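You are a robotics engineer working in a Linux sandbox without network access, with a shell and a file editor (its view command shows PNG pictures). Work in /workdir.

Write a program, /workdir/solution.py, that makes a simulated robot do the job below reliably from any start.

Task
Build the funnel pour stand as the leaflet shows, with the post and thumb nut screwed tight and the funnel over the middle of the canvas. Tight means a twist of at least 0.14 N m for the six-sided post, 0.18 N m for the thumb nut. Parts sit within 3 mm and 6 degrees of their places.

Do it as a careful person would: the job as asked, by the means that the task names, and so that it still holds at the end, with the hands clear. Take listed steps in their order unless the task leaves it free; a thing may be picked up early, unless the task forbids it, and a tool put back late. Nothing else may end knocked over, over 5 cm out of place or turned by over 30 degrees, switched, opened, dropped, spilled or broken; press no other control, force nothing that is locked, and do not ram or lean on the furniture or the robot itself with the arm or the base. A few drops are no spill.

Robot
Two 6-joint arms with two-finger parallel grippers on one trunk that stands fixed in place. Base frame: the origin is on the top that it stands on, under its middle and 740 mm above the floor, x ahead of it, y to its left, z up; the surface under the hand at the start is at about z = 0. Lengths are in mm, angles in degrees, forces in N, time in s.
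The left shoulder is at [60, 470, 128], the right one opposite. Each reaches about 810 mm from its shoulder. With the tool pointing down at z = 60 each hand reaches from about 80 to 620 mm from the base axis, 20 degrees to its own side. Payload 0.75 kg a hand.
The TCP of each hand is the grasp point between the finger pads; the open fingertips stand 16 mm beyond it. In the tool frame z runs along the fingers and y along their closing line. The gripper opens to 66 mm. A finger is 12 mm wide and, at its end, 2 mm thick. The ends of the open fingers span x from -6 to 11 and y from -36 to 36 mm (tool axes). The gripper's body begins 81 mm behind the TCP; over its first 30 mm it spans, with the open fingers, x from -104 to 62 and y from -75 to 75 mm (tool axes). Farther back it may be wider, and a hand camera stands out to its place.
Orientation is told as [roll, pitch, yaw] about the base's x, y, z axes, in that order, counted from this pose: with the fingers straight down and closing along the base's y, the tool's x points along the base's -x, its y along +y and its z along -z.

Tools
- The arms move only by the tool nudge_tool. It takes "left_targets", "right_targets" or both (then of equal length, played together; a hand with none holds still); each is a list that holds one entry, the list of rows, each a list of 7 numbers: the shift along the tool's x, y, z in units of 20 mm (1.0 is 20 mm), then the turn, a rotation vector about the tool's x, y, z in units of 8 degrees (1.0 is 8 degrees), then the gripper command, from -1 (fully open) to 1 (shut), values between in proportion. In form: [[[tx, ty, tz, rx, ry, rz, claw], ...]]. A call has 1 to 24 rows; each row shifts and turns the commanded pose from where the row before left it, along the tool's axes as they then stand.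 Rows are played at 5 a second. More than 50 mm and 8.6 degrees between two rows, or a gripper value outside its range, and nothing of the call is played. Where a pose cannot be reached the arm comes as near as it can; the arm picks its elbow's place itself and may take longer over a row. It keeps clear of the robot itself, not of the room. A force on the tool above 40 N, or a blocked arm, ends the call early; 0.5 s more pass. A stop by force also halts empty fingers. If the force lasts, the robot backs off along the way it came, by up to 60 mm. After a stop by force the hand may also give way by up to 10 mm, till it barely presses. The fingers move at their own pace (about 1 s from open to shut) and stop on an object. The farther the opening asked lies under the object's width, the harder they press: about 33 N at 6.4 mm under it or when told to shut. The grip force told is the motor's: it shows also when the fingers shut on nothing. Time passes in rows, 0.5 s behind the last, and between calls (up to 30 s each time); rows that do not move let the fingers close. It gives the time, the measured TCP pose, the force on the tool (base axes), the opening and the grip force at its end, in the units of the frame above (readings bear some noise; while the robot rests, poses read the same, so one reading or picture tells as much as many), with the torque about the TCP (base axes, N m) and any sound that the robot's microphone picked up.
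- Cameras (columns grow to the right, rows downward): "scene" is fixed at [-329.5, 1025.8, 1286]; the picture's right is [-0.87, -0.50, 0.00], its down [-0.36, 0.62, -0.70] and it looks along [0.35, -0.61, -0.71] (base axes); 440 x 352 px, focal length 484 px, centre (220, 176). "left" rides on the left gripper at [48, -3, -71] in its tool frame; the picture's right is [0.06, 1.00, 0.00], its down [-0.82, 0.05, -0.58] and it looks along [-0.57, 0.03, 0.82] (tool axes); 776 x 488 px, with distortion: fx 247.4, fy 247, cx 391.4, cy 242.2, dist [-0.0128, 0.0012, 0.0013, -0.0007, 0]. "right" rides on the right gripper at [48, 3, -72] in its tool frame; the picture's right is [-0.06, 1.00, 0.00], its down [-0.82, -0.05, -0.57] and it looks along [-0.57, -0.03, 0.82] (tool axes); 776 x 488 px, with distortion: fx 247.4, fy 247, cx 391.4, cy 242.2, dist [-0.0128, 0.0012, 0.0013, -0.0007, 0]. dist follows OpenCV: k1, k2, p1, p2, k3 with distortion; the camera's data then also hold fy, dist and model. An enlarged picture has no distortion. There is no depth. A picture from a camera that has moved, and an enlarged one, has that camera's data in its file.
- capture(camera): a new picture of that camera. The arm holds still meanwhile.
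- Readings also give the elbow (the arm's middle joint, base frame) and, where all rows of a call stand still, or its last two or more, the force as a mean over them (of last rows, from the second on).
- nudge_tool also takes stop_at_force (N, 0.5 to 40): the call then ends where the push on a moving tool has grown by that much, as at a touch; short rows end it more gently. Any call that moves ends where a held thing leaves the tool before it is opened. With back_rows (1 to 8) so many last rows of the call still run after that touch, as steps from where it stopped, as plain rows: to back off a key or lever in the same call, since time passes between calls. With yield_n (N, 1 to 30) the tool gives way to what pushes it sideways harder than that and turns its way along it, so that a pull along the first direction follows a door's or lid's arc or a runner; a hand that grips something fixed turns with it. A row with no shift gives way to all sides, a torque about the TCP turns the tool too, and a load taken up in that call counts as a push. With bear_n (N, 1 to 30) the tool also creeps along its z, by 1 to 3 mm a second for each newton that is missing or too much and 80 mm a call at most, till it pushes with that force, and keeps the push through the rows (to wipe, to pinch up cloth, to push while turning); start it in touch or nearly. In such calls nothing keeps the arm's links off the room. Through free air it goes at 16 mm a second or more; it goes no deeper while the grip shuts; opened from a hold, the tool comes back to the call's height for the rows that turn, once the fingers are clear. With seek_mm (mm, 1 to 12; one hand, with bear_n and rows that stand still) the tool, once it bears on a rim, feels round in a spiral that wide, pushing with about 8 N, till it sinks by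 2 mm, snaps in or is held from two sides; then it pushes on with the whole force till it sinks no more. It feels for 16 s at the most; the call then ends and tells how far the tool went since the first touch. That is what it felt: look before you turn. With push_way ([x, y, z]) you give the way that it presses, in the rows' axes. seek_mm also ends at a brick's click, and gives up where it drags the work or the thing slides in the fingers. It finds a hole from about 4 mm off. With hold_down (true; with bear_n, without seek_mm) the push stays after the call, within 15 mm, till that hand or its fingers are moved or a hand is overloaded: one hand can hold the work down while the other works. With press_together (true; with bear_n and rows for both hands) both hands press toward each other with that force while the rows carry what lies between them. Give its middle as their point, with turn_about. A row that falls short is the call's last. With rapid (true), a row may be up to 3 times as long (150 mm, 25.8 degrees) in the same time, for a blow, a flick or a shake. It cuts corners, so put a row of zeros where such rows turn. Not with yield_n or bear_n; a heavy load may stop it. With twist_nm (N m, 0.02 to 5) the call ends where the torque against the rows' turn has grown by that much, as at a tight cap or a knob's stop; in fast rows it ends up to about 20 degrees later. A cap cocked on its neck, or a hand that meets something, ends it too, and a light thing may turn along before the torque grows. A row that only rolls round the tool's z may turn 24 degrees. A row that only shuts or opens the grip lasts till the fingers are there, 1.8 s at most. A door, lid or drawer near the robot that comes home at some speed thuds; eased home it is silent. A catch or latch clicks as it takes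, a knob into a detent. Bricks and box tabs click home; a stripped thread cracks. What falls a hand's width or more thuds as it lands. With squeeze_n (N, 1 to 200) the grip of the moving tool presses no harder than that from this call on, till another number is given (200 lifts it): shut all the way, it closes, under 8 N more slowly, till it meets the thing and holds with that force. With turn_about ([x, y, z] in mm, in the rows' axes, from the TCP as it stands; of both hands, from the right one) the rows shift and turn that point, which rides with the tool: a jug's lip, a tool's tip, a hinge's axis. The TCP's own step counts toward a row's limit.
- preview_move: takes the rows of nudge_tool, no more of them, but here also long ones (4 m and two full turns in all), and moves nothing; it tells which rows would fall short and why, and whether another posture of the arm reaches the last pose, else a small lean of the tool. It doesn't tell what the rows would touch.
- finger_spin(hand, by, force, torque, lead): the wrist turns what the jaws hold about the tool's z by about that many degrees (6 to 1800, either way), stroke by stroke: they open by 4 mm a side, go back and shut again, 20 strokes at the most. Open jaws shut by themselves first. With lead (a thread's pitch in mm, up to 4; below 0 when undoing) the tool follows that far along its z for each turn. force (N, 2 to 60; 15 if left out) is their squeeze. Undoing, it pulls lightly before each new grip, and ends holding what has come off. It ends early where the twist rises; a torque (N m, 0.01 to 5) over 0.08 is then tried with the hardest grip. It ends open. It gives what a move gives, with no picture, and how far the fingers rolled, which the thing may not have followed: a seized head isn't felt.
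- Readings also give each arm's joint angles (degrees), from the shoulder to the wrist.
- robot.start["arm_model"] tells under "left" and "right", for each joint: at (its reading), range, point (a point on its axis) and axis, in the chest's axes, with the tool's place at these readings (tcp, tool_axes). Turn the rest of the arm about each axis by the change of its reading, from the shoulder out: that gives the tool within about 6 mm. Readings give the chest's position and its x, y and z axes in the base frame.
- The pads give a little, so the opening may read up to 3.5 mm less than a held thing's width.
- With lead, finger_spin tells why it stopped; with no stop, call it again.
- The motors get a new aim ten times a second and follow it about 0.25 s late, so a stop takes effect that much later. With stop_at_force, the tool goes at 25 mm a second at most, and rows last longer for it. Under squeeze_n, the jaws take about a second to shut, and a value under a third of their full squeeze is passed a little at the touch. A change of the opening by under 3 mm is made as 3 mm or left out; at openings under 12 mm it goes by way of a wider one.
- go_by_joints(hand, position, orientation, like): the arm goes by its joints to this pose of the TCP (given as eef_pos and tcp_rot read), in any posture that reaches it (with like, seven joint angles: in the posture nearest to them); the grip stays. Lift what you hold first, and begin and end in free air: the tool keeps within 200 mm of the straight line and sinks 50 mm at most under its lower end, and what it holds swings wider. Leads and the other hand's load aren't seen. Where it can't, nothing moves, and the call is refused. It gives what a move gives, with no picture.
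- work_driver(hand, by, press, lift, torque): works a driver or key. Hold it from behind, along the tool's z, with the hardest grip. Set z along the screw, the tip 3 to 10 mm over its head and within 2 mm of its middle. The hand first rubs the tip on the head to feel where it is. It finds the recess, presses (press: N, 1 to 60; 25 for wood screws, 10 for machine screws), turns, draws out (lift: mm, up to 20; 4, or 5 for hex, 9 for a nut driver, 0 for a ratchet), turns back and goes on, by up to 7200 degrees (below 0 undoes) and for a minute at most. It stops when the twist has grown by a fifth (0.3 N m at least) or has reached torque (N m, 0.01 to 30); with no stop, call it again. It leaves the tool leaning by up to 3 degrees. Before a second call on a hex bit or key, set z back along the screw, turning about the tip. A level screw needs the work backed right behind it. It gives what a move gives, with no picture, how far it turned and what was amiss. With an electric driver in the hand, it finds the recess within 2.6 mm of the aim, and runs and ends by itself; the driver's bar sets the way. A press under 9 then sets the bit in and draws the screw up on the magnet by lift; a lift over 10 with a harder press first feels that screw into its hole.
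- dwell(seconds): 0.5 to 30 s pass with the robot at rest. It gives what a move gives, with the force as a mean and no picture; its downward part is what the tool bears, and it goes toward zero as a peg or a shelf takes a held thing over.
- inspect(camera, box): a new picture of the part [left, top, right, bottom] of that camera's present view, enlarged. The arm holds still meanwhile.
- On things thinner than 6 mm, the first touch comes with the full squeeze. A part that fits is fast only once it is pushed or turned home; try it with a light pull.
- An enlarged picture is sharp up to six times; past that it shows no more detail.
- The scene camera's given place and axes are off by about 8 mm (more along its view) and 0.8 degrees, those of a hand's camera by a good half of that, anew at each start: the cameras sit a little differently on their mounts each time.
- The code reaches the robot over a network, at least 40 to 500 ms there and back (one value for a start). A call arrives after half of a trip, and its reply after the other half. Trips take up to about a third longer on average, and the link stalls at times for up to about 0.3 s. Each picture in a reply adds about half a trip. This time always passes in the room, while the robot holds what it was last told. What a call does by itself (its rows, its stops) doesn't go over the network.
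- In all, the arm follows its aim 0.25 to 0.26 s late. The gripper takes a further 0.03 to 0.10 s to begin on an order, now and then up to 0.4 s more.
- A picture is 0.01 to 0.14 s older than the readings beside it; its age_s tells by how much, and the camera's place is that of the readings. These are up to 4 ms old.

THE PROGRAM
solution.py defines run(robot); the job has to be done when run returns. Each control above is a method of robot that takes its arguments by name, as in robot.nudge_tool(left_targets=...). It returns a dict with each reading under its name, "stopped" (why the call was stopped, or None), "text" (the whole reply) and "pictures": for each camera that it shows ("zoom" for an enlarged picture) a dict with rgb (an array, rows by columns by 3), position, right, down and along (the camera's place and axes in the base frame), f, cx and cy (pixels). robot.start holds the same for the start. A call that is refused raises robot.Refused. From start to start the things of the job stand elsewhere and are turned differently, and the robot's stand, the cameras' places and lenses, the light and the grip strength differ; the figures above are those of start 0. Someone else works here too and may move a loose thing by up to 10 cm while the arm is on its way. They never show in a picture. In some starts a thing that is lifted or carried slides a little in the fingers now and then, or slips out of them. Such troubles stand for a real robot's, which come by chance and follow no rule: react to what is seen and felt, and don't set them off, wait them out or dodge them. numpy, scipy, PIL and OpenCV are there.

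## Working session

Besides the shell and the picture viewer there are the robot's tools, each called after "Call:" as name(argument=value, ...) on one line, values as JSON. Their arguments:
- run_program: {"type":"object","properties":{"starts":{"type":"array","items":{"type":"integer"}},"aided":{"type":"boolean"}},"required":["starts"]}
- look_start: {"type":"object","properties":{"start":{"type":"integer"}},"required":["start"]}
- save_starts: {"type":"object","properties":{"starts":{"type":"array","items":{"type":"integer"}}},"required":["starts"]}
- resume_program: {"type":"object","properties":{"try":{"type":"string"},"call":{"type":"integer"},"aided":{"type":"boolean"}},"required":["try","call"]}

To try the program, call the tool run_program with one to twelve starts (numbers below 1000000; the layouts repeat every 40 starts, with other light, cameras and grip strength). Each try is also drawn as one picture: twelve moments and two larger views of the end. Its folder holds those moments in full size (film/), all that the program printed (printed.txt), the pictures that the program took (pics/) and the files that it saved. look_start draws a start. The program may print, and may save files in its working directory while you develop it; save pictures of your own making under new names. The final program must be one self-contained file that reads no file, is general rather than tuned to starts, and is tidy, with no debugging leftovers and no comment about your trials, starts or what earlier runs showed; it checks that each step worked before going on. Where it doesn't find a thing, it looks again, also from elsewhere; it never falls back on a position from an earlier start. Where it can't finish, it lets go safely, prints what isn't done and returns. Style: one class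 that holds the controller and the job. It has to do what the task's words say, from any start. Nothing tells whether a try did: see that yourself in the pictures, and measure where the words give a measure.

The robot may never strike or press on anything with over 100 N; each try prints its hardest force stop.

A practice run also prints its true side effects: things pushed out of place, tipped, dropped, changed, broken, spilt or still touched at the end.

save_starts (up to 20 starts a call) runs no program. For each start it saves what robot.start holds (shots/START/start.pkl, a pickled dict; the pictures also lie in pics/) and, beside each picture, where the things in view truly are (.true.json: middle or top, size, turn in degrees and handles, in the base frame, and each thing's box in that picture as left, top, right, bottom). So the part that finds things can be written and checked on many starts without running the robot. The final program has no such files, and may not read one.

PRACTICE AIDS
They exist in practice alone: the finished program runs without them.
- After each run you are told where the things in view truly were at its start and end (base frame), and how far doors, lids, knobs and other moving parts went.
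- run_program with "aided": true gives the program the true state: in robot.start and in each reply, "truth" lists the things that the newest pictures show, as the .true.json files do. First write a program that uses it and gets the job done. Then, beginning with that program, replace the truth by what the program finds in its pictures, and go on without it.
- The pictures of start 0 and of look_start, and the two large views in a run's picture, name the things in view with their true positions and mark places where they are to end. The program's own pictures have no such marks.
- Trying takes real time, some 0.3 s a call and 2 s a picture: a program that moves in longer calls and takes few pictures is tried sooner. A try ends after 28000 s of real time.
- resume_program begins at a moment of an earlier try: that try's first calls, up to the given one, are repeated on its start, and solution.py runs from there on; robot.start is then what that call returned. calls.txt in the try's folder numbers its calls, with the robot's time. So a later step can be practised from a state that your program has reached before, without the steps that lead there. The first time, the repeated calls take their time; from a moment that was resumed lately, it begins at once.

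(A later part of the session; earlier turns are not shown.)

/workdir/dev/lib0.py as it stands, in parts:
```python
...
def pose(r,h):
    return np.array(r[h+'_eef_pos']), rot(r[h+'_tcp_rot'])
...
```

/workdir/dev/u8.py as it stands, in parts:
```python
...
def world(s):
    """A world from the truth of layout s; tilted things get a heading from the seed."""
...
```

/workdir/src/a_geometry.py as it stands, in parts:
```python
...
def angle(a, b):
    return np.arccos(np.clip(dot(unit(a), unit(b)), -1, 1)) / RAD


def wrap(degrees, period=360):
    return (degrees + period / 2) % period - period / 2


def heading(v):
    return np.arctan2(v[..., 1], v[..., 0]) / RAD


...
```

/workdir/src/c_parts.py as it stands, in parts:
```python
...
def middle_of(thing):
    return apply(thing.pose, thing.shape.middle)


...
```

```bash
cd /workdir && cat src/f_plan.py src/m_control.py
```

```text
# ---------------------------------------------------------------- room to move

BODY = np.array([[(-20, 20), (-75, 75), (-107, -81)], [(-32, 32), (-75, 75), (-109, -104)],
                 [(-35, 20), (-22, 22), (-140, -95)], [(-110, -35), (-22, 22), (-148, -103)],
                 [(40, 66), (-20, 20), (-104, -71)], [(-35, 35), (-35, 35), (-235, -140)]], float)
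BODY_POINTS = np.vstack([grid(*(np.linspace(*ends, 4) for ends in box)).reshape(-1, 3) for box in BODY])
FINGER_PLANES = np.unique(ConvexHull(FINGER.corners).equations.round(5), axis=0)
ROBOT = np.vstack([skin_points(rod(radius, 0, height), 12) + (x, y, 0) for x, y, radius, height in
                   ((0, 0, 58, 110), (-25, 0, 40, 260), (60, 470, 75, 190), (60, -470, 75, 190))])
OPEN = 66
BACK = shift(-45 * Z)


def make_scene(things, points):
    """What the hand has to keep clear of: the things that lie flat as a ground, all else as points."""
    flats = [thing for thing in things if thing.name in ("board", "pan")]
    points = np.vstack([points] + [apply(thing.pose, thing.skin[thing.skin[:, 2] > FLOOR + 1] if thing.name == "pan"
                                         else thing.skin) for thing in things if thing.name != "board"])
    return Record(flats=flats, points=points, tree=cKDTree(points))


def ground(scene, points):
    """The height of the table, the board or the pan's floor under each point."""
    height = np.zeros(len(points))
    for flat in scene.flats:
        over = (abs(apply(inverse(flat.pose), points)) < flat.shape.corners.max(0) + 2)[:, :2].all(1)
        height = np.maximum(height, over * min(flat.shape.corners[:, 2].max(), FLOOR))
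    return height


def hand_distance(points, tool, gap):
    """How near the hand comes to the points, up to 25 mm."""
    points = apply(inverse(tool), points)
    points = points[(abs(points - (-22, 0, -110)) < (113, 100, 152)).all(1)]
    body = points[points[:, 2] < -46]
    body = (abs(body[:, None] - BODY.mean(2)) - np.ptp(BODY, axis=2) / 2).max(2).min(initial=25)
    points[:, 1] = abs(points[:, 1]) - gap / 2
    return min(body, (points @ FINGER_PLANES[:, :3].T + FINGER_PLANES[:, 3]).max(1).min(initial=25))


def clearance(scene, tool, gap):
    """How near the hand comes to the things around it, and to the ground."""
    finger = FINGER.corners + gap / 2 * Y
    corners = apply(tool, np.vstack([finger, finger * [1, -1, 1], BODY_POINTS]))
    corners = corners[corners[:, 2] < 40]
    return hand_distance(scene.points, tool, gap), (corners[:, 2] - ground(scene, corners)).min(initial=25)


def crowding(scene, tool, gap, wanted=9):
    """The cost of too little room around the hand; infinite if it would touch."""
    beside, below = clearance(scene, tool, gap)
    return (3 * max(1 - beside / wanted, 0)) ** 2 + max(3 - below, 0) ** 2 if min(beside, below) > 1.2 else np.inf


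def strain(arm, *tools):
    """The cost of coming near the arm's limits in any of these poses; infinite out of reach."""
    joints = joints_for(arm, np.array(np.broadcast_arrays(*tools)))
    spare = np.where(np.ptp(joints, axis=0).max(-1) < 90, leeway(arm, joints).min(0), -1)
    return np.where(spare > 2, (np.maximum(18 - spare, 0) / 6) ** 2, np.inf)


def lean_of(tools):
    return angle(tools[..., :3, 2], -Z)


def cheapest(costs, extra):
    """The index at which the costs plus an extra cost, dearer to reckon, are least, and that sum."""
    best, least = None, np.inf
    for index in zip(*np.unravel_index(np.argsort(costs, axis=None), costs.shape)):
        if costs[index] >= least:
            break
        total = costs[index] + extra(*index)
        if total < least:
            best, least = index, total
    return best, least


def within_reach(arm, tool, spare=6):
    """The pose, drawn toward the shoulder as far as the stretched arm needs."""
    for _ in range(40):
        if joints_for(arm, tool)[2] - arm.crank + min(arm.offsets[2], 0) > 15 + spare:
            break
        tool = shift(8 * unit((arm.shoulder - tool[:3, 3]) * [1, 1, 0])) @ tool
    return tool


def route(arm, scene, goal):
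    """Joint angles that lead to the goal by the lowest way that leaves room; None if there is none."""
    load = apply(arm.grip, arm.held.skin[::3]) if arm.held else np.zeros((0, 3))

    def room(tool):
        points = apply(tool, load)
        return min(*clearance(scene, tool, arm.gap), scene.tree.query(points, distance_upper_bound=25)[0].min(initial=25),
                   (points[:, 2] - ground(scene, points)).min(initial=25))

    best, most, ends = None, -6, (room(arm.tool), room(goal))
    for height in (0, 80, 110, 140, 170, 200, 230, 260, 300):
        tops = [within_reach(arm, shift((height - tool[2, 3]) * Z) @ tool) for tool in (arm.tool, goal) if tool[2, 3] < height]
        corners = np.clip([arm.q, *(joints_for(arm, tool) for tool in (*tops, goal))], *(arm.limits + (3, -3)).T)
        tools = true_tool(arm, np.vstack([np.linspace(a, b, 2 + int((abs(b - a) * (5, 4, 3, 2, 2, 1)).max() / 10))
                                          for a, b in zip(corners, corners[1:])]))
        gone = [length(tools[:, :3, 3] - end[:3, 3]) + angle(tools[:, :3, 0], end[:3, 0]) for end in (arm.tool, goal)]
        wanted = np.minimum(18, np.minimum(ends[0] + gone[0] / 5, ends[1] + gone[1] / 5) - 2)
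        spare = min(room(tool) - need for tool, need in zip(tools, wanted))
        if spare > most:
            best, most = corners[1:], spare
        if spare > 0:
            break
    return best


# ---------------------------------------------------------------- choosing poses

def sight(arm, point, yaw, lean, distance):
    """The tool pose from which the hand's camera has the point in the clear part of its picture."""
    tool = tool_pose((0, 0, 0), yaw, lean, yaw)
    return shift(point - apply(tool, arm.mount[:3, 3] + distance * unit((-0.2, 0, 1)))) @ tool


def plan_sight(arm, scene, blockers, point, distance, eyes):
    """A pose near the present one that shows the point well, and from another side than these eyes did."""
    tools = np.array([sight(arm, point, yaw, lean, distance * more)
                      for yaw in steps(0, 330, 30) for lean in (-10, 10, 25, 40) for more in (1, 1.25)])
    joints, rays = joints_for(arm, tools), (tools @ arm.mount)[:, :3, 3] - point
    costs = strain(arm, tools) + abs(joints - arm.q).max(1) / 100 + length(rays) / 100 + (angle(rays, Z) / 40) ** 2
    for eye in eyes:
        costs += (np.maximum(45 - angle(rays, eye - point), 0) / 10) ** 2

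    def extra(k):
        hidden = ~in_sight(viewpoint(arm, joints[k], OPEN), point + 12 * STAR, blockers)
        return hidden.sum() + crowding(scene, tools[k], OPEN, 25)

    best, _ = cheapest(costs, extra)
    return best and tools[best]


def plan_transfer(arm, scene, thing, seat, mouth):
    """The best grasp for moving a part onto a seat, and the tool's pose there; None if the arm can't."""
    grip = GRIPS[thing.name]
    spins = turn(Z, np.arange(0, 360, grip.period or 15))
    picks, places = thing.pose @ grip.grasps, seat @ spins @ grip.grasps[:, None]
    own, wide = apply(thing.pose, thing.skin), min(grip.width + 12, OPEN)
    costs = grip.costs + strain(arm, picks, picks @ BACK, shift(50 * Z) @ picks) + (lean_of(picks) / 40) ** 2
    costs = (costs[:, None] + strain(arm, places, shift((mouth + 18) * Z) @ places, places @ shift(-25 * Z))
             + (lean_of(places) / 35) ** 2 + (joints_for(arm, places)[..., 5] / 200) ** 2)

    @cache
    def taking(k):
        if hand_distance(own, picks[k], wide) < 2:
            return np.inf
        cost = crowding(scene, picks[k], wide)
        return cost + max(crowding(scene, picks[k] @ shift(-20 * Z), wide), crowding(scene, picks[k] @ BACK, OPEN)) / 2

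    @cache
    def placing(*numbers):
        tool = np.reshape(numbers, (4, 4))
        poses = tool, tool @ shift(-25 * Z), shift(mouth / 2 * Z) @ tool, shift(mouth * Z) @ tool
        return max(crowding(scene, pose, wide, 6) for pose in poses)

    best, cost = cheapest(costs, lambda k, n: taking(k) + (taking(k) < np.inf and placing(*places[k, n].round(3).flat)))
    return best and Record(arm=arm, grasp=grip.grasps[best[0]], place=places[best], cost=cost)


def tool_at_seat(tool, grip, seat, period):
    """The pose, turned least from the tool's, at which a part held with that grip sits on the seat."""
    tool = swing((tool @ grip)[:3, 2], seat[:3, 2]) @ tool
    if period:
        tool = turn(Z, wrap(heading(seat[:3, 0]) - heading((tool @ grip)[:3, 0]), period)) @ tool
    return shift(seat[:3, 3] - (tool @ grip)[:3, 3]) @ tool


def plan_canvas(arm, scene, canvas, props, seat):
    """The best pinch at the canvas's edge for moving it from its props onto the risers; None if the arm can't.

    The hand's width keeps it from lying level so low, so the canvas is held tilted about its farthest prop.
    """
    def tilted(pose, grasp, props):
        pivot = grasp[:3, 2] * dot(apply(inverse(pose), props), grasp[:3, 2]).max()
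        return pose @ turn_about(pivot, np.cross(Z, grasp[:3, 2]), CANVAS_TILT) @ grasp

    grasps, costs = [], []
    for yaw, aside, roll in grid(steps(0, 345, 15), steps(-40, 40, 10), (-90, 90)).reshape(-1, 3):
        line = apply(turn(Z, yaw), np.c_[steps(-90, 0, 1), np.full(91, aside), np.full(91, 8)])
        pinch = line[(abs(line[:, :2]) < (75 - 12, 50 - 12)).all(1)][:1]
        if len(pinch):
            grasps.append(shift(pinch[0]) @ turn(Z, yaw) @ turn(Y, 90) @ turn(Z, roll))
            costs.append((wrap(yaw, 90) / 25) ** 2 + (aside / 30) ** 2)
    risers = apply(seat @ shift(-MIDDLE), (PINS[:, None] + 11.5 * turn(Z, steps(0, 330, 30))[:, :3, 0]).reshape(-1, 3))
    picks = np.array([tilted(canvas.pose, grasp, props) for grasp in grasps])
    places = np.array([[tilted(seat @ turn(Z, spin), grasp, risers) for spin in (0, 180)] for grasp in grasps])
    costs = np.array(costs) + strain(arm, picks, picks @ BACK, shift(50 * Z) @ picks)
    costs = costs[:, None] + strain(arm, places, places @ BACK, shift(50 * Z) @ places)

    def extra(k, n):
        ends = picks[k], shift(-3 * Z) @ places[k, n]
        return sum(max(crowding(scene, tool, OPEN), crowding(scene, tool, 16), crowding(scene, tool @ BACK, OPEN))
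                   for tool in ends)

    best, cost = cheapest(costs, extra)
    return best and Record(arm=arm, grasp=grasps[best[0]], pick=picks[best[0]], place=places[best], cost=cost)


def pan_strain(left, right, poses):
    """How hard the pins, the stud and the canvas's middle are to work at, for each place of the pan."""
    def beyond(points, centre, limit, sign=1):
        places = (poses[..., None, :2, :2] @ np.atleast_2d(points)[:, :2, None])[..., 0] + poses[..., None, :2, 3]
        return np.maximum(sign * (length(places - centre[:2]) - limit), 0).max(-1)

    return ((beyond(STUD, right.shoulder, 485) / 15) ** 2 + (beyond(MIDDLE, right.shoulder, 525) / 30) ** 2
            + (beyond(PINS, left.shoulder, 555) / 30) ** 2
            + (beyond(PINS, np.zeros(2), 155, -1) / 15) ** 2 + (beyond(STUD, np.zeros(2), 190, -1) / 10) ** 2)


def plan_pan_place(left, right, pan, things):
    """The place, on a free straight way from the pan's, from which both arms can do their work best."""
    low = np.vstack([ROBOT] + [apply(thing.pose, thing.skin) for thing in things])
    low = low[(low[:, 2] < 25) & (length(low - pan.pose[:3, 3]) < 420)]
    moves = grid(steps(-240, 60, 5), steps(-80, 80, 4), steps(-20, 20, 5)).reshape(-1, 3)
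    poses = shift(moves * [1, 1, 0]) @ pan.pose @ turn(Z, moves[:, 2])

    def room(pose):
        return abs(apply(inverse(pose), low)[:, :2]).max(1).min() - 110

    def extra(k):
        way = length(moves[k] * [1, 1, 2])
        for share in (1, 0.5, 0.25, 0.75, 0.1):
            if room(between(pan.pose, poses[k], share)) < min(10, now + share * way / 8 - 1):
                return np.inf
        return 0

    now = room(pan.pose)
    costs = pan_strain(left, right, poses) + length(moves * [1, 1, 4]) / 80 + 0.5 * moves.any(1)
    return poses[cheapest(costs, extra)[0]]


def plan_drag(arm, scene, pan, goal):
    """The best pinch on the rim for sliding the pan to the goal: where the force has to act, and pulling if it can."""
    choices = grid(steps(0, 270, 90), steps(-90, 90, 10), (0, 180), (-30, -15, 0, 15, 30)).reshape(-1, 4)
    side, along, spin, lean = choices.T
    grasps = (turn(Z, side) @ shift(np.c_[along, np.full(len(side), 108.5), 12.5 + abs(lean) / 12])
              @ turn(Z, spin) @ turn(Y, lean) @ DOWN @ shift(-13.5 * Z))
    move, spots = twist_of(inverse(pan.pose) @ goal), (grasps @ shift(13.5 * Z))[:, :2, 3]
    way = unit(move[:2])
    aside = spots @ [way[1], -way[0]] - 85 ** 2 * move[5] * RAD / max(length(move[:2]), 5)
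    firsts, lasts = pan.pose @ grasps, goal @ grasps
    costs = (strain(arm, firsts, firsts @ BACK, lasts, shift(25 * (lasts - firsts)[0, :3, 3] / max(length(move[:3]), 5)) @ lasts)
             + (aside / 15) ** 2 + (lean / 25) ** 2 + 1.5 * (spots @ way < 0) + 99 * (length(lasts[:, :2, 3]) < 140))

    def extra(k):
        return max(crowding(scene, tool, 24) for tool in (firsts[k] @ BACK, firsts[k], lasts[k]))

    best, cost = cheapest(costs, extra)
    return best and Record(arm=arm, grasp=grasps[best], cost=cost)


# ---------------------------------------------------------------- the controller and the job

class FunnelStand:
    def __init__(self, robot):
        self.robot = robot
        self.left, self.right = self.arms = [make_arm(robot.start, hand) for hand in ("left", "right")]
        self.things = []
        self.note(robot.start)

    # ------------------------------------------------------------ moving

    def note(self, reply):
        self.reading = reply
        for arm in self.arms:
            arm.q = told_joints(arm, read_pose(reply, arm.hand))
            arm.gap = reply[arm.hand + "_finger_gap"]
            arm.tool = true_tool(arm, arm.q)
            if arm.held:
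                arm.held.pose = arm.tool @ arm.grip
        return reply

    def send(self, arm, moves, **options):
        rows = [[*(move[:3] / 20).tolist(), *(move[3:] / 8).tolist(), float(arm.claw)] for move in moves]
        return self.note(self.robot.nudge_tool(**{arm.hand + "_targets": [rows]}, **options))

    def follow(self, arm, path, touching=False, **options):
        """Leads the joints through a list of angles, ahead of them by the play that their friction causes."""
        path = np.vstack([arm.q, path])
        sag, most = joint_slack(arm, path)
        plays = [arm.play]
        for step, limit in zip(np.diff(path, axis=0), most[1:]):
            play, way = np.clip(plays[-1], -limit, limit), np.sign(step)
            plays.append(play + (way * limit - play) * ramp(abs(step), 0, 0.08))
        poses = told_tool(arm, path + plays + sag)
        moves = [twist_of(move) for move in inverse(poses[:-1]) @ poses[1:]]
        for first in range(0, len(moves), 24):
            reply = self.send(arm, moves[first:first + 24], **options)
            if reply["stopped"]:
                arm.play = -joint_slack(arm, arm.q)[0]
                return False
        arm.play = path[-1] + plays[-1] - arm.q
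        if not touching:
            sliding = way * (arm.q - path[max(0, len(path) - 4)]) > 0.1
            arm.play = np.where(sliding, way * limit, np.clip(arm.play, -limit, limit))
        return True

    def glide(self, arm, goal, stride=12, **options):
        """Moves the tool in a straight line, by about that many mm a row."""
        move = twist_of(inverse(arm.tool) @ goal)
        count = 2 + int(max(length(move[:3]) / stride, length(move[3:]) / min(stride, 6)))
        poses = np.array([between(arm.tool, goal, (k + 1) / count) for k in range(count)])
        return self.follow(arm, joints_for(arm, poses), **options)

    def settle(self, arm, goal, within=0.6, tries=4):
        for _ in range(tries):
            miss = twist_of(inverse(arm.tool) @ goal)
            if length(miss * [1, 1, 0.5, 0.8, 0.8, 0.5]) < within:
                break
            self.glide(arm, goal)

    def swing_to(self, arm, q):
        """Moves the joints together to the given angles."""
        poses = told_tool(arm, np.linspace(arm.q, q, 21))
        moves = np.array([twist_of(move) for move in inverse(poses[:-1]) @ poses[1:]])
        count = 2 + int(20 * max(length(moves[:, :3]).max() / 30, length(moves[:, 3:]).max() / 6.5))
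        return self.follow(arm, np.linspace(arm.q, q, count + 1)[1:])

    def set_gap(self, arm, gap, squeeze=200):
        arm.claw = 1 - gap / 33
        return self.send(arm, np.zeros((2, 6)), squeeze_n=squeeze)

    # ------------------------------------------------------------ looking

    def look(self, arm, point=None, radius=None):
        """A picture from the hand; enlarged around a point if one is given."""
        self.note(self.robot.dwell(seconds=0.5))
        if point is None:
            reply = self.robot.capture(camera=arm.hand)
            return make_view(reply["pictures"][arm.hand], arm, self.reading)
        wide = make_view(self.robot.start["pictures"][arm.hand], arm, self.reading)
        wide.q = arm.q
        place_view(wide)
        pixels = project(wide, point + radius * np.r_[np.eye(3), -np.eye(3)])
        box = np.clip([pixels.min(0), pixels.max(0)], 0, wide.size).round().astype(int)
        reply = self.robot.inspect(camera=arm.hand, box=box.ravel().tolist())
        return make_view(reply["pictures"]["zoom"], arm, self.reading)
```

```bash
cd /workdir && cat dev/tail.py dev/S.py dev/u8.py dev/u3.py dev/u6.py dev/mk.py dev/build.py dev/pics.py
```

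```text
# ================================================================ development harness
import pickle, time, sys, os, traceback
sys.path.insert(0, '/workdir/dev')
np.set_printoptions(precision=2, suppress=True, linewidth=200)
_out = open('out.txt', 'a')
def log(*a):
    print(*a, file=_out, flush=True)
class Recorder:
    def __init__(s, robot):
        s.r = robot; s.start = robot.start; s.Refused = robot.Refused; s.n = 0; s.f = open('calls.pkl', 'wb'); pickle.dump(('start', {}, robot.start), s.f)
    def __getattr__(s, name):
        fn = getattr(s.r, name)
        def call(**kw):
            s.n += 1
            try: rep = fn(**kw)
            except s.r.Refused as e:
                log('REFUSED', s.n, name, e); pickle.dump((name, kw, str(e)), s.f); raise
            pickle.dump((name, kw, dict(rep)), s.f); s.f.flush()
            if rep.get('stopped'): log('  #%d' % s.n, name, 'STOP', rep['stopped'])
            return rep
        return call
def load_cal(job, name):
    C = pickle.load(open('/workdir/dev/' + name + '.cal', 'rb'))
    for a in job.arms: a.offsets, a.base, a.mount, a.told_mount = C[a.hand]
    job.note(job.reading)
def status(job, arm, tag='', goal=None):
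    r = job.reading
    log('#%d' % job.robot.n, tag, 'tcp', arm.tool[:3, 3], 'z', arm.tool[:3, 2], '' if goal is None else 'miss %s' % (arm.tool[:3, 3] - goal[:3, 3]), 'F', np.array(r[arm.hand + '_contact_force']), 'T', np.array(r[arm.hand + '_wrist_torque']), 'gap', arm.gap, r[arm.hand + '_grasp_force'])
def said(job):
    log('   >>', ' | '.join(l for l in job.reading['text'].splitlines() if not l.startswith(('left_', 'right_', 'chest', 't:'))))
import build,pickle,sys,time,glob,os
sol=build.load(); globals().update({k:v for k,v in sol.__dict__.items() if not k.startswith('__')})
from mont import mont
np.set_printoptions(precision=2,suppress=True,linewidth=200)
def draw(v,things,scale=1,box=None,gamma=1,blockers=None,col=(0,255,0)):
    im=(255*(v.rgb/255.)**gamma).astype(np.uint8); o=np.zeros(2)
    if box is not None:
        x0,y0,x1,y1=[int(b) for b in box]; o=np.array([x0,y0]); im=cv2.warpAffine(im,np.array([[1.,0,-x0],[0,1,-y0]]),(x1-x0,y1-y0))
    im=cv2.resize(im,None,fx=scale,fy=scale,interpolation=cv2.INTER_CUBIC)
    for t in things:
        l=outline(v,t,things if blockers is None else blockers,5/scale)
        for u in (l.pixels-o+.5)*scale-.5: cv2.circle(im,tuple(np.round(u*16).astype(int).tolist()),12,col,-1,cv2.LINE_AA,4)
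    return im
def around(v,t,scale_to=380,margin=1.25,things=None,gamma=1,blockers=None):
    c=apply(t.pose,t.shape.middle); u=project(v,c); r=max(8,int(margin*t.shape.radius*v.focus[0]/length(c-v.eye)))
    im=draw(v,things or [t],scale_to/(2*r),[u[0]-r,u[1]-r,int(u[0]-r)+2*r,int(u[1]-r)+2*r],gamma,blockers)
    return im[:scale_to,:scale_to]
def calls(run):
    f=open((glob.glob('/workdir/runs/%s'%run) or glob.glob('/workdir/runs/%s*'%run))[0]+'/calls.pkl','rb'); C=[]
    try:
        while 1: C.append(pickle.load(f))
    except (EOFError,pickle.UnpicklingError): pass
    return C
from truth import truth
RUNS=(39,2,1,5,9,11,13,18,22,24,27,28)
def survey(run):
    C=calls(run); st=C[0][2]; arms={h:make_arm(st,h) for h in ('left','right')}; V=[make_view(st['pictures'][h],arms[h],st) for h in ('right','left')]
    for p,c in zip(C,C[1:]):
        if c[0]=='capture': V.append(make_view(c[2]['pictures'][c[1]['camera']],arms[c[1]['camera']],p[2]))
    return arms,V
def calibrated(s):
    arms,V=survey('025_start%d'%s); A,M=pickle.load(open('/workdir/dev/025_%d.cal'%s,'rb'))
    for h,a in arms.items(): set_errors(a,A[h][0]); a.tint=A[h][1]
    for v in V: place_view(v)
    return arms,V,M
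NAMES={'riser':'canvas riser','canvas':'small canvas','post':'six-sided post','sleeve':'spacer sleeve','ring arm':'ring arm','nut':'thumb nut','funnel':'pouring funnel','divider':'funnel divider'}
def to_ours(s,M):
    T=truth(s); A=np.array([m[:2,3] for m in M[:2]]); W=np.array([T[n][0]['centre'][:2] for n in ('funnel board','riser board')])
    th=heading(A[1]-A[0])-heading(W[1]-W[0]); return shift([*A.mean(0),0])@turn(Z,th)@shift([*-W.mean(0),0])
def found(s): return [make_thing(n,p) for n,p in pickle.load(open('/workdir/dev/025_%d.things'%s,'rb'))]
from S import *
def world(s):
    """A world from the truth of layout s; tilted things get a heading from the seed."""
    T=truth(s); rng=np.random.default_rng(s); g=lambda n:T[n][0]
    st=pickle.load(open('../shots/%d/start.pkl'%s,'rb')); L,R=[make_arm(st,h) for h in ('left','right')]
    flat=lambda x,off=0: shift([*x['centre'][:2],0])@turn(Z,x['yaw']+off)
    FB,RB=flat(g('funnel board'),90),flat(g('riser board'),90)
    th=[make_thing('board',FB),make_thing('board',RB),make_thing('leaflet',flat(g('funnel stand leaflet'),90)),make_thing('holder',FB@shift([75,60,6])),make_thing('block',RB@shift([-40,0,6]))]
    loose=[]
    for n,m in NAMES.items():
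        for x in T.get(m,[]):
            k=KINDS[n]; loose.append(make_thing(n,shift(x['centre'])@turn(Z,x['yaw']+(-90 if n=='ring arm' else 0) if not x['tilt'] else rng.uniform(0,360))@turn(Y,x['tilt'])@shift(-k.shape.middle)))
    if s in RUNS:
        _,_,M=calibrated(s); F=inverse(to_ours(s,M)); loose=[make_thing(t.name,F@t.pose) for t in found(s)[3:]]
    _,V,M=calibrated(39); F=inverse(to_ours(39,M)); C=apply(F,find_cloths(V,[])) if not hasattr(world,'C') else world.C; world.C=C
    C=C+[g('funnel board')['centre'][0]-315,round((g('riser board')['centre'][1]-275)/50)*50,0]
    return L,R,th,make_thing('pan',flat(g('drip pan'))),loose,np.vstack([C,ROBOT])
if __name__=='__main__':
  for s in [int(x) for x in sys.argv[1:]] or range(40):
    L,R,th,pan,loose,C=world(s); t0=time.time(); p0=pan.pose; out=[]
    for k in range(6):
        goal=plan_pan_place(L,R,pan,th+loose); d=length(twist_of(inverse(pan.pose)@goal)*[1,1,0,0,0,2])
        if d<6: break
        goal=between(pan.pose,goal,min(1,80/d)); sc=make_scene(th+loose,C)
        ps=[p for p in (plan_drag(a,sc,pan,goal) for a in (L,R)) if p]
        out.append('%.0f'%min([p.cost for p in ps],default=np.inf)); pan.pose=goal
    stud=apply(pan.pose,STUD)
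    out=['pan %s->%s %.0f->%.0f r%.0f c%.0f drags %s'%(p0[:2,3],pan.pose[:2,3].round(),heading(p0[:3,0]),heading(pan.pose[:3,0]),length(stud[:2]-R.shoulder[:2]),pan_strain(L,R,pan.pose),','.join(out))]
    built=[]; pins=list(PINS)
    seats={'post':shift(STUD),'sleeve':shift(STUD+68*Z),'ring arm':shift(STUD+118*Z)@turn(Z,-90),'nut':shift(STUD+146*Z),'funnel':shift(MIDDLE+76*Z),'divider':shift(MIDDLE+129*Z),'canvas':shift(MIDDLE+30*Z)}
    for n in ['riser']*4+['canvas','post','sleeve','ring arm','nut','funnel','divider']:
        t=next((t for t in loose if t.name==n),None); seat=pan.pose@(shift(pins.pop()) if n=='riser' else seats[n])
        if t is None: built.append(make_thing(n,seat)); continue
        loose.remove(t); sc=make_scene(th+loose+built+[pan],C)
        if n=='canvas':
            p=plan_canvas(L,sc,t,apply(th[4].pose,th[4].shape.corners),seat); out.append('canvas '+('NONE' if not p else '%.0f h%.0f'%(p.cost,heading(p.pick[:3,2]))))
        else:
            if not GRIPS[n].period and n!='post': t.pose=frame(swing(Z,t.pose[:3,2])[:3,:3]@turn(Z,heading(t.pose[:3,2]))[:3,:3],t.pose[:3,3])
            p=plan_transfer(L if n=='riser' else R,sc,t,seat,GRIPS[n].mouth)
            if not p or p.cost>4: out.append(n[:4]+' T%.0f '%angle(t.pose[:3,2],Z)+('NONE' if not p else '%.0f(%.0f,%.0f)'%(p.cost,lean_of(t.pose@p.grasp),lean_of(p.place))))
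        t.pose=seat; built.append(t)
    print(s,'%.0fs'%(time.time()-t0),' | '.join(out),flush=True)
from S import *
board=lambda r,b,l: ramp(b-r,-.2,.15)
pan=lambda r,b,l: ramp(b-r,-.22,-.08)*ramp(b-r,.17,.1)
def vote(views,points,colour):
    total=np.zeros(len(points)); count=np.zeros(len(points))
    for v in views:
        seen=in_sight(v,points); total[seen]+=likeness(v,sample(v,project(v,points[seen])),colour)-.5; count+=seen
    return total/np.maximum(count,1)
def slab(views,shape,colour,xs,ys,yaws=(0,)):
    G=grid(steps(0,700,10),steps(-700,700,10),[8])[:,:,0]; m=vote(views,G.reshape(-1,3),colour).reshape(G.shape[:2]).astype(np.float32)
    half=shape.corners.max(0)[:2]; best=None
    for yaw in yaws:
        K=grid(steps(-200,200,10),steps(-200,200,10),[0])[:,:,0]; d=(abs(apply(turn(Z,-yaw),K))[...,:2]-half).max(-1)
        k=(d<0)/(d<0).sum()-((d>=0)&(d<25))/((d>=0)&(d<25)).sum()
        sc=cv2.filter2D(m,-1,k.astype(np.float32),borderType=cv2.BORDER_CONSTANT); sc[(G[...,0]<xs[0])|(G[...,0]>xs[1])|(G[...,1]<ys[0])|(G[...,1]>ys[1])]=-9
        i=np.unravel_index(sc.argmax(),sc.shape)
        if best is None or sc[i]>best[0]: best=sc[i],shift(G[i]*[1,1,0])@turn(Z,yaw)
    return Record(shape=shape,colour=colour,pose=best[1],score=best[0])
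def cal(run):
    arms,V=survey(run); B={}
    for h,a in arms.items():
        vs=[v for v in V if v.arm is a]; a.tint=find_tint(vs[:1]); t0=a.tint
        order=[vs[0],vs[9]]+vs[8:0:-1]
        b=B[h]=slab(order[:1],BOARD,board,(150,550),sorted((a.side*100,a.side*500)))
        calibrate([a],[b],order[:1],(40,30,20,10,6))
        for n in range(2,11): calibrate([a],[b],order[:n],(40,25,12,6) if n<5 else (15,6))
        a.tint=find_tint(vs)
    P=slab(V,TRAY,pan,(150,450),(-200,200),steps(-45,40,5))
    calibrate(list(arms.values()),[*B.values(),P],V,(25,15,10,6,4,3,2,1.5,1.5))
    return arms,V,B,P
if __name__=='__main__':
  for s in RUNS:
    t=time.time(); arms,V,B,P=cal('025_start%d'%s); T=truth(s)
    A=np.array([m.pose[:2,3] for m in (B['right'],B['left'],P)]); W=np.array([T[n][0]['centre'][:2] for n in ('funnel board','riser board','drip pan')])
    a,w=A-A.mean(0),W-W.mean(0); th=np.arctan2((a[:,0]*w[:,1]-a[:,1]*w[:,0]).sum(),(a*w).sum())/RAD; R=turn(Z,th)[:2,:2]
    yaws=[wrap(heading(m.pose[:3,0])+th-T[n][0]['yaw'],90) for m,n in zip((B['right'],B['left'],P),('funnel board','riser board','drip pan'))]
    res=[]
    for v in V:
        o=np.hstack([np.array(edge_offsets(v,outline(v,m),2)) for m in (*B.values(),P)]); res.append(np.median(abs(o[0][o[1]>.5])))
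    print(s,'shift',(A-W).mean(0),'%.1f'%th,'resid',(a@R.T-w).ravel().round(1),'yaw',np.round(yaws,1),'px %.2f %.2f'%(np.median(res),max(res)),'%.0fs'%(time.time()-t))
    if s in (39,2):
        ref=pickle.load(open('007_start%d.cal'%s,'rb'))
        for h,arm in arms.items():
            r=Record(**vars(arm)); r.offsets,r.base,r.mount,_=ref[h]
            Ts=np.array([tool_pose([x,y*arm.side,z],yaw) for x,y in ((200,300),(450,300),(300,0),(380,60),(200,0)) for z in (30,150) for yaw in (-70,0,70)])
            q=joints_for(r,Ts); D=np.array([twist_of(x@inverse(y)) for x,y in zip(true_tool(arm,q),Ts)]); D[:,:3]=true_tool(arm,q)[:,:3,3]-Ts[:,:3,3]
            print('   ',h,'mean',D.mean(0),'std',D.std(0),'mount',twist_of(inverse(arm.mount)@r.mount))
    pickle.dump(({h:(a.errors,a.tint) for h,a in arms.items()},[m.pose for m in (B['right'],B['left'],P)]),open('025_%d.cal'%s,'wb'))
from S import *
def err(t,T,F):
    best=None
    for x in T.get({**NAMES,'leaflet':'funnel stand leaflet'}[t.name],[]):
        d=middle_of(t)-apply(F,x['centre'])
        if best is None or length(d)<length(best[0]): best=d,angle(t.pose[:3,2],Z)-x['tilt']
    return best or (np.full(3,np.nan),0)
FLAT=(50,50,.01,.01,.01,5)
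for s in [int(x) for x in sys.argv[1:]] or RUNS:
    arms,V,M=calibrated(s); F=to_ours(s,M); T=truth(s); t0=time.time(); out=[]
    def rep(t):
        d,a=err(t,T,F); out.append('%s%s %.2f/%.2f'%(t.name[:4],'' if length(d)<2.5 and abs(a)<7 else ' BAD%s/%.0f'%(d.round(),a),*t.score))
    sc=[support(make_thing('pegs',M[2]@turn(Z,y)),best_views(V,M[2][:3,3],[]),[])[0] for y in (0,90,180,270)]; pan=make_thing('pan',M[2]@turn(Z,90*np.argmax(sc)))
    out.append('pan %s %.0f'%(np.sort(sc)[2:].round(2),wrap(heading(pan.pose[:3,0])-T['drip pan'][0]['yaw'])))
    t=make_thing('leaflet',likely_poses('leaflet',V,[],np.array([600,0,0]))[0][1]); fit(t,V,[],FLAT,25); t.score=support(t,V,[]); rep(t)
    things=[pan,make_thing('holder',M[0]@shift([75,60,6])),t]
    cover=Record(shape=block((-110,110),(-110,110),(0,35)),pose=pan.pose)
    t=make_thing('post',M[0]@shift([90,-80,6])); t.colour=None; vs=best_views(V,middle_of(t),[]); fit(t,vs,things,(2,2,.1,.1,.1,5)); t.score=support(t,vs,things); rep(t); things.append(t)
    for n,side in [('canvas',1),('funnel',-1),('ring arm',-1),('divider',-1),('nut',-1),('sleeve',-1)]+[('riser',1)]*4:
        t1=time.time(); b=M[int(side>0)][:3,3]
        vs=[v for v in V if v.arm.side==side or not side]
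        area=np.array([[b[0]-230,b[0]+210],[b[1]-200,b[1]+200]])
        bl=[cover]+things[1:]
        t=find(n,vs,bl,likely_spots(n,vs,bl,area,3))
        if t is None: out.append(n+' NONE'); continue
        things.append(t); rep(t)
    C=find_cloths(V,things); out.append('cloth '+' '.join('%d %s %s'%(len(c),c.min(0),c.max(0)) if len(c) else 'NONE' for c in (C[C[:,1]<0],C[C[:,1]>0])))
    print(s,'%.0fs'%(time.time()-t0),' | '.join(out),flush=True)
    pickle.dump([(t.name,t.pose) for t in things],open('025_%d.things'%s,'wb'))
import sys,build
open('/workdir/solution.py','w').write(build.source()+open('/workdir/dev/tail.py').read()+''.join(open('/workdir/dev/'+f).read() for f in sys.argv[1:]))
import glob,sys,types
def files(): return sorted(glob.glob('/workdir/src/[a-z]_*.py'))
def source(): return ''.join(open(f).read() for f in files())
def load():
    m=types.ModuleType('sol'); sys.modules['sol']=m; text=source()
    import linecache; name='/workdir/dev/_sol.py'; linecache.cache[name]=(len(text),None,text.splitlines(True),name)
    exec(compile(text,name,'exec'),m.__dict__)
    return m
if __name__=='__main__': open('/workdir/solution.py','w').write(source())
import sys,glob,cv2,numpy as np,os
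from mont import mont
d=sorted(glob.glob('/workdir/runs/%s*'%sys.argv[1]))[0]; fs=[f for f in sorted(glob.glob(d+'/pics/*.png')) if not os.path.basename(f).startswith('000')]
lo=int(sys.argv[2]) if len(sys.argv)>2 else 0; hi=int(sys.argv[3]) if len(sys.argv)>3 else 9999; W=int(sys.argv[4]) if len(sys.argv)>4 else 400
fs=[f for f in fs if lo<=int(os.path.basename(f).split('_')[0])<=hi]
def rd(f):
    im=cv2.imread(f)[...,::-1]; im=(255*(im/255.)**.75).astype(np.uint8); s=min(W/im.shape[1],W*.75/im.shape[0]); return cv2.resize(im,None,fx=s,fy=s,interpolation=cv2.INTER_AREA)
mont([rd(f) for f in fs],min(len(fs),1600//W),'/workdir/pics/a.png',labels=[os.path.basename(f)[:-4] for f in fs])
```

View /workdir/start0/pics/000_scene.png

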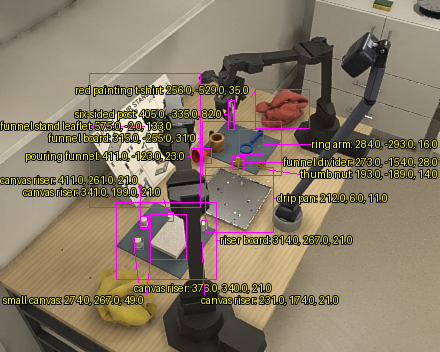

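```bash
cd /workdir && cat dev/pc.py dev/p10.py dev/p11.py dev/p12.py; ls; ls shots | head -50; ls pics
```

```text
def fit(t, V, reaches, spread, colour=None, blockers=()):
    drift = np.zeros(6); spread = np.array(spread, float)
    for reach in reaches:
        F = shift(apply(t.pose, t.shape.middle)); A = []; b = []; w = []
        for v in V:
            l = outline(v, t, blockers); z = v.focus[0] / 247; o, c = edge_offsets(v, l, reach * z, colour)
            A.append(l.wrench @ twists(F) / z); b.append(o / z); w.append(c)
        A = np.vstack(A); b = np.concatenate(b); w = np.concatenate(w)
        d, cov = robust_step(A, b, w * .1, reach / 4, drift, spread); drift += d; t.pose = F @ motion(d) @ inverse(F) @ t.pose
    return drift
def thing(n, p, yaw=0, R=np.eye(4)): return Record(name=n, shape=SHAPES[n], pose=shift(p) @ R @ turn(Z, yaw))
def go(J, a, T, up=230):
    if a.tool[2, 3] < up - 20:
        top = shift((up - a.tool[2, 3]) * Z) @ a.tool
        while leeway(a, joints_for(a, top)) < 0: top = shift(-5 * Z) @ top
        J.glide(a, top, stride=25)
    q = joints_for(a, T); assert leeway(a, q) > 0, q
    top = shift(max(up - T[2, 3], 0) * Z) @ T
    while leeway(a, joints_for(a, top)) < 0: top = shift(-5 * Z) @ top
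    J.swing_to(a, joints_for(a, top)); J.glide(a, T, stride=25)
def pick(J, a, t, grasp, gap, squeeze=200, hover=45):
    J.set_gap(a, gap)
    G = grasp(t); go(J, a, G @ shift(-hover * Z))
    v = J.look(a, apply(t.pose, t.shape.middle), t.shape.radius * 1.3); log('fit', fit(t, [v], [5, 4, 3, 2, 1, 1], [5, 5, .1, .01, .01, 5]))
    G = grasp(t); J.settle(a, G @ shift(-25 * Z), 1); J.glide(a, G); status(J, a, 'at grasp', G)
    J.set_gap(a, 0, squeeze); status(J, a, 'shut', G)
    a.held = t; a.grip = inverse(a.tool) @ t.pose
def inhand(J, a, spread=[2, 2, 2, 3, 3, 3]):
    t = a.held; v = J.look(a, apply(t.pose, t.shape.middle), t.shape.radius * 1.3); log('inhand', fit(t, [v], [5, 4, 3, 2, 1, 1], spread), 'axis', t.pose[:3, 2]); a.grip = inverse(a.tool) @ t.pose
def save(J, name, **kw):
    pickle.dump(dict(arms=[{k: v for k, v in vars(a).items()} for a in J.arms], things=J.things, kw=kw), open('%s.pkl' % name, 'wb')); log('SAVED', name, 'call', J.robot.n)
def restore(J, path):
    D = pickle.load(open('/workdir/runs/' + path + '.pkl', 'rb'))
    for a, d in zip(J.arms, D['arms']): vars(a).update(d)
    J.things = D['things']; return D['kw']
PAN = joined(TRAY, *[moved(PIN_SHAPE, shift(p)) for p in PINS], moved(STUD_SHAPE, shift(STUD)))
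def upright(a, P, yaw, lean=0, toward=0, spin=None):
    T = tool_pose([0, 0, 0], yaw, lean, toward); T = swing((T @ a.grip)[:3, 2], Z) @ T
    if spin is not None: T = turn(Z, wrap(spin - heading((T @ a.grip)[:3, 0]))) @ T
    return shift(P - (T @ a.grip)[:3, 3]) @ T
def resumed(robot, origin, state):
    rec = Recorder(robot); rec.start = pickle.load(open('/workdir/runs/%s/calls.pkl' % origin, 'rb'))[2]
    J = FunnelStand(rec); kw = restore(J, state); J.note(robot.start); return J, kw
def stroke(J, a, deg, step=20, **kw):
    n = int(np.ceil(abs(deg) / step)); q0 = a.q[5]
    rep = J.send(a, [np.r_[0, 0, 0, 0, 0, deg / n]] * n, **kw); return a.q[5] - q0
def lower(J, a, G, mouth, depth=5):
    for off in [(0, 0), (0, 0), (1.2, 0), (-1.2, 0), (0, 1.2), (0, -1.2)]:
        at = lambda h: shift([*off, h]) @ G
        J.settle(a, at(mouth + 11), 1.0)
        for h in (7, 3.5): J.glide(a, at(mouth + h), stride=3); status(J, a, 'over %s' % (mouth + h), G)
        J.glide(a, at(mouth - depth), stride=3, touching=True); status(J, a, 'down %s' % (mouth - depth), G)
        if a.tool[2, 3] - G[2, 3] < mouth - depth / 2: return True
        J.glide(a, shift(12 * Z) @ a.tool, stride=4)
def drop(J, a, gap, up=45):
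    J.glide(a, a.tool); J.set_gap(a, gap); status(J, a, 'open'); a.held = None; J.glide(a, a.tool @ shift(-up * Z), stride=8)
def run(robot):
    J, kw = resumed(robot, '017_start39', '023_start39/c'); L, R = J.arms; R.play *= 0; R.held = None
    P = kw['P']; ring = kw['ring']
    # turn the ring arm back while the nut is tight
    C = apply(ring.pose, [105, 0, 0]); J.set_gap(R, 66); T = tool_pose(C + 18 * Z, 0)
    J.swing_to(R, joints_for(R, shift(50 * Z) @ T)); J.settle(R, shift(15 * Z) @ T, 1); J.glide(R, T); J.set_gap(R, 0, 15); status(J, R, 'ring held', T)
    T = turn_about(P, Z, 4.7) @ T
    for k in range(4): J.glide(R, T, stride=2, touching=False); status(J, R, 'moved', T)
    J.glide(R, R.tool); J.set_gap(R, 66); J.glide(R, shift(50 * Z) @ R.tool)
    v = J.look(R); fit(ring, [v], [9, 8, 6, 4, 3, 2, 1, 1], [.5, .5, .5, .5, .5, 5]); log('ring', ring.pose[:3, 3], '%.2f' % heading(-ring.pose[:3, 0]))
    t = thing('funnel', [426.6, -141.8, 6.15], 0, turn(Z, 68) @ turn(Y, 66))
    go(J, R, tool_pose([420, -110, 120], 20)); v = J.look(R, apply(t.pose, t.shape.middle), 60); log(fit(t, [v], [6, 5, 4, 3, 2, 1, 1], [3, 3, 1, 5, 5, 5]), t.pose[:3, 2])
    def grasp(t):
        h = heading(t.pose[:3, 2]); return tool_pose(apply(t.pose, [0, 0, 68]), h, 33, h + 180)
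    pick(J, R, t, grasp, 66, 20); J.glide(R, shift(70 * Z) @ R.tool); assert R.gap > 40; inhand(J, R)
    C = apply(ring.pose, [105, 0, 8]); G = upright(R, C - 50 * Z, 40, 33, 40); log(G[:3, 2], joints_for(R, G))
    go(J, R, shift(65 * Z) @ G, 240); J.look(R, C, 60); inhand(J, R); G = upright(R, C - 50 * Z, 40, 33, 40)
    J.settle(R, shift(35 * Z) @ G, 1)
    for h in (20, 13, 5, -2): J.glide(R, shift(h * Z) @ G, stride=4, touching=h < 10); status(J, R, 'down %d' % h, G)
    drop(J, R, 66, 50); fun = t
    v = J.look(R, C, 60); log('funnel', fit(t, [v], [4, 3, 2, 1, 1], [2, 2, 2, 3, 3, .1]), t.pose[:3, 3], t.pose[:3, 2], C)
    t = thing('divider', [288.3, -224.7, 6], -119)
    pick(J, R, t, lambda t: tool_pose(t.pose[:3, 3] + 44 * Z, 10), 30, 200); J.glide(R, shift(60 * Z) @ R.tool); assert R.gap > 5; inhand(J, R)
    C = apply(fun.pose, [0, 0, 53]); G = upright(R, C, 40, spin=-90); go(J, R, shift(35 * Z) @ G, 240); J.look(R, C + 20 * Z, 50)
    lower(J, R, G, 21)
    for h in (8, 2, -3): J.glide(R, shift(h * Z) @ G, stride=4, touching=h < 10); status(J, R, 'down %d' % h, G)
    drop(J, R, 34, 40); v = J.look(R, C + 20 * Z, 50); log('divider', fit(t, [v], [4, 3, 2, 1, 1], [2, 2, 2, 3, 3, 5]), t.pose[:3, 3], t.pose[:3, 2], C)
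CLEAR=unit([-0.2,0,1])
def sight(arm, point, yaw, lean, distance):
    tool = tool_pose((0, 0, 0), yaw, lean, yaw)
    return shift(point - apply(tool, arm.mount[:3, 3] + distance * CLEAR)) @ tool
SURVEY=[(310,30,-10,5,340),(290,40,-120,20,350),(400,100,-60,15,340),(330,250,-100,15,350),(440,280,-10,20,360),(360,290,70,0,340),(250,270,110,-10,330),(220,250,10,-20,340),(330,270,0,0,420)]
def run(robot):
    J=FunnelStand(Recorder(robot)); L,R=J.arms
    J.swing_to(L,joints_for(L,tool_pose([200,330,250])))
    for a in (R,L):
        s=a.side
        for x,y,yaw,lean,d in SURVEY:
            J.swing_to(a,joints_for(a,sight(a,np.array([x,s*y,0]),s*yaw,lean,d))); J.look(a)
        J.swing_to(a,joints_for(a,tool_pose([200,s*330,250])))
    print('t',J.reading['t'])
def run(robot):
    J=FunnelStand(Recorder(robot)); L,R=J.arms
    J.swing_to(R,joints_for(R,tool_pose([200,-330,250]))); J.swing_to(L,joints_for(L,tool_pose([260,60,200])))
    first=True
    def ok(T):
        nonlocal first
        if leeway(L,joints_for(L,T))<0: return 'x'
        m=twist_of(inverse(L.tool)@T); rep=robot.preview_move(left_targets=[[[*(m[:3]/20).tolist(),*(m[3:]/8).tolist(),-1]]])
        return rep['text']
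    texts={}
    for y in (0,-60,60):
      for yaw,lean,toward in ((0,0,0),(90,0,0),(-90,0,0),(-170,0,0),(0,20,180),(-90,20,180),(0,20,-90),(0,20,0),(-90,35,-120)):
        row=''
        for x in range(70,200,10):
            t=ok(tool_pose([x,y,45],yaw,lean,toward)); key=''.join(c for c in t if not c.isdigit())[:90]
            if key not in texts: texts[key]=(len(texts),t)
            row+=str(texts[key][0]) if t!='x' else 'x'
        log(y,yaw,lean,toward,row)
    for k,t in texts.values(): log(k,t[:400])
dev
pics
runs
shots
solution.py
src
start0
0
1
10
11
12
13
14
15
16
17
18
19
2
20
21
22
23
24
25
26
27
28
29
3
30
31
32
33
34
35
36
37
38
39
4
5
6
7
8
9
a.png
b.png
scenes.png
```

```bash
cd /workdir/dev && export OMP_NUM_THREADS=1 && cat > u9.py <<'EOF'
from u8 import *
for s in range(40):
    L,R,th,pan,loose,C=world(s)
    c=[t for t in loose if t.name=='canvas'][0]
    RB=th[1].pose
    print(s,'RB',RB[:2,3],'%.0f'%heading(RB[:3,0]),'canvas',middle_of(c),'%.0f tilt %.0f'%(wrap(heading(c.pose[:3,0]),180),angle(c.pose[:3,2],Z)),'pan',pan.pose[:2,3],'%.0f'%heading(pan.pose[:3,0]),'risers',[tuple(middle_of(t)[:2].round().astype(int).tolist()) for t in loose if t.name=='riser'])
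EOF
python3 u9.py
```

```text
0 RB [314. 267.] 0 canvas [274. 267.  49.] -90 tilt 0 pan [212.   6.] -179 risers [(231, 174), (341, 199), (376, 340), (411, 261)]
1 RB [365. 275.] 0 canvas [324.83 275.85  49.21] -90 tilt 0 pan [355.  10.] -90 risers [(320, 159), (461, 335), (411, 188), (259, 137)]
2 RB [315. 275.] 0 canvas [274.7  275.84  49.35] 90 tilt 0 pan [305.  10.] -90 risers [(392, 277), (233, 169), (331, 141), (342, 227)]
3 RB [342. 275.] -2 canvas [302. 276.  49.] 88 tilt 0 pan [335.  10.] -94 risers [(269, 182), (372, 223), (402, 168), (412, 331)]
4 RB [312. 292.] -3 canvas [272. 294.  49.] 87 tilt 0 pan [276.   8.] 89 risers [(323, 184), (374, 191), (396, 319), (397, 390)]
5 RB [376. 231.] -7 canvas [336.12 237.25  49.72] 83 tilt 0 pan [334. -39.] 100 risers [(449, 293), (357, 139), (254, 182), (420, 196)]
6 RB [365. 225.] 0 canvas [325. 225.  49.] -90 tilt 0 pan [374. -48.] -84 risers [(247, 129), (367, 121), (439, 257), (455, 344)]
7 RB [315. 175.] 0 canvas [275. 175.  49.] -90 tilt 0 pan [336. -84.] -95 risers [(263, 83), (359, 129), (378, 293), (381, 76)]
8 RB [308. 224.] 3 canvas [268. 222.  49.] -87 tilt 0 pan [350. -27.] 177 risers [(338, 122), (393, 315), (396, 257), (403, 164)]
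9 RB [358. 274.] 4 canvas [317.87 271.53  49.51] -86 tilt 0 pan [355.  10.] -90 risers [(408, 159), (308, 172), (357, 176), (399, 247)]
10 RB [365. 325.] 0 canvas [325. 325.  49.] -90 tilt 0 pan [382.  69.] -92 risers [(363, 217), (397, 282), (445, 273), (455, 354)]
11 RB [373. 281.] 6 canvas [333.09 277.9   49.33] -84 tilt 0 pan [306.  15.] -97 risers [(464, 309), (451, 394), (420, 204), (406, 246)]
12 RB [365. 225.] 0 canvas [325. 225.  49.] -90 tilt 0 pan [308. -37.] 99 risers [(262, 171), (402, 182), (455, 151), (458, 292)]
13 RB [315. 275.] 0 canvas [274.43 276.04  48.89] 90 tilt 0 pan [319.  18.] 95 risers [(405, 305), (390, 253), (404, 176), (242, 186)]
14 RB [369. 275.] -3 canvas [329. 276.  49.] 87 tilt 0 pan [349.  12.] -90 risers [(272, 189), (379, 155), (398, 230), (451, 332)]
15 RB [315. 275.] 0 canvas [275. 275.  49.] -90 tilt 0 pan [301.  17.] -93 risers [(250, 166), (404, 406), (405, 246), (405, 304)]
16 RB [315. 275.] 0 canvas [275. 275.  49.] -90 tilt 0 pan [224.   5.] 82 risers [(292, 171), (347, 172), (355, 229), (415, 210)]
17 RB [319. 221.] 4 canvas [280. 218.  49.] -86 tilt 0 pan [231. -54.] -84 risers [(210, 128), (342, 121), (383, 309), (396, 187)]
18 RB [315. 275.] 0 canvas [274.91 275.81  49.08] -90 tilt 0 pan [230.   9.] 13 risers [(379, 263), (396, 194), (405, 363), (206, 189)]
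19 RB [373. 330.] 0 canvas [333. 330.  49.] -90 tilt 0 pan [374.  46.] -178 risers [(411, 231), (462, 418), (463, 244), (463, 302)]
20 RB [315. 275.] 0 canvas [275. 275.  49.] -90 tilt 0 pan [309.  14.] -96 risers [(200, 239), (358, 205), (405, 246), (413, 411)]
21 RB [324. 216.] 0 canvas [284. 216.  49.] -90 tilt 0 pan [332. -48.] -84 risers [(268, 129), (389, 218), (405, 305), (413, 128)]
22 RB [324. 225.] 5 canvas [283.99 222.08  49.64] -85 tilt 0 pan [293. -42.] -88 risers [(401, 305), (350, 109), (273, 126), (363, 199)]
23 RB [365. 325.] 0 canvas [325. 325.  49.] -90 tilt 0 pan [349.  61.] -90 risers [(258, 236), (361, 216), (433, 421), (463, 366)]
24 RB [365. 325.] 0 canvas [324.96 325.57  49.88] -90 tilt 0 pan [241.  55.] -106 risers [(460, 253), (405, 296), (357, 233), (446, 461)]
25 RB [371. 291.] -6 canvas [331. 296.  49.] 84 tilt 0 pan [360.   2.] -91 risers [(352, 157), (427, 248), (448, 304), (464, 350)]
26 RB [316. 210.] 3 canvas [276. 208.  49.] -87 tilt 0 pan [319. -51.] 8 risers [(358, 147), (401, 205), (401, 302), (411, 129)]
27 RB [365. 225.] 0 canvas [324.81 225.73  49.31] 90 tilt 0 pan [380. -34.] -92 risers [(431, 305), (455, 255), (461, 364), (436, 106)]
28 RB [370. 191.] 5 canvas [330.06 188.63  49.28] -85 tilt 0 pan [385. -95.] 91 risers [(457, 228), (323, 94), (399, 75), (463, 103)]
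29 RB [313. 282.] 4 canvas [273. 279.  49.] -86 tilt 0 pan [335.  -1.] -8 risers [(372, 197), (379, 374), (405, 260)]
30 RB [365. 325.] 0 canvas [325. 325.  49.] -90 tilt 0 pan [352.  70.] -89 risers [(265, 221), (333, 227), (430, 355), (453, 297)]
31 RB [313. 279.] 0 canvas [273. 279.  49.] -90 tilt 0 pan [319.   6.] -83 risers [(201, 223), (376, 300), (379, 377), (403, 250)]
32 RB [315. 225.] 0 canvas [275. 225.  49.] -90 tilt 0 pan [296. -38.] 171 risers [(206, 138), (347, 141), (381, 267), (405, 138)]
33 RB [365. 225.] 0 canvas [325. 225.  49.] -90 tilt 0 pan [367. -38.] -91 risers [(309, 127), (417, 188), (431, 319), (454, 237)]
34 RB [365. 275.] 0 canvas [325. 275.  49.] -90 tilt 0 pan [355.  10.] -90 risers [(282, 157), (376, 174), (432, 369), (455, 304)]
35 RB [315. 275.] 0 canvas [275. 275.  49.] -90 tilt 0 pan [360.  29.] -90 risers [(292, 182), (351, 206), (405, 362), (415, 182)]
36 RB [322. 283.] -3 canvas [282. 285.  49.] 87 tilt 0 pan [289.  12.] 92 risers [(282, 193), (367, 178), (388, 366), (412, 245)]
37 RB [363. 232.] 3 canvas [323. 230.  49.] -87 tilt 0 pan [347. -55.] -87 risers [(399, 137), (429, 221), (432, 275), (448, 323)]
38 RB [333. 279.] 0 canvas [293. 280.  49.] -90 tilt 0 pan [267.   4.] 90 risers [(271, 178), (380, 215), (399, 283), (408, 414)]
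39 RB [315. 275.] 0 canvas [274.68 275.94  49.44] -90 tilt 0 pan [305.  10.] -90 risers [(393, 323), (358, 175), (211, 178), (352, 230)]
```

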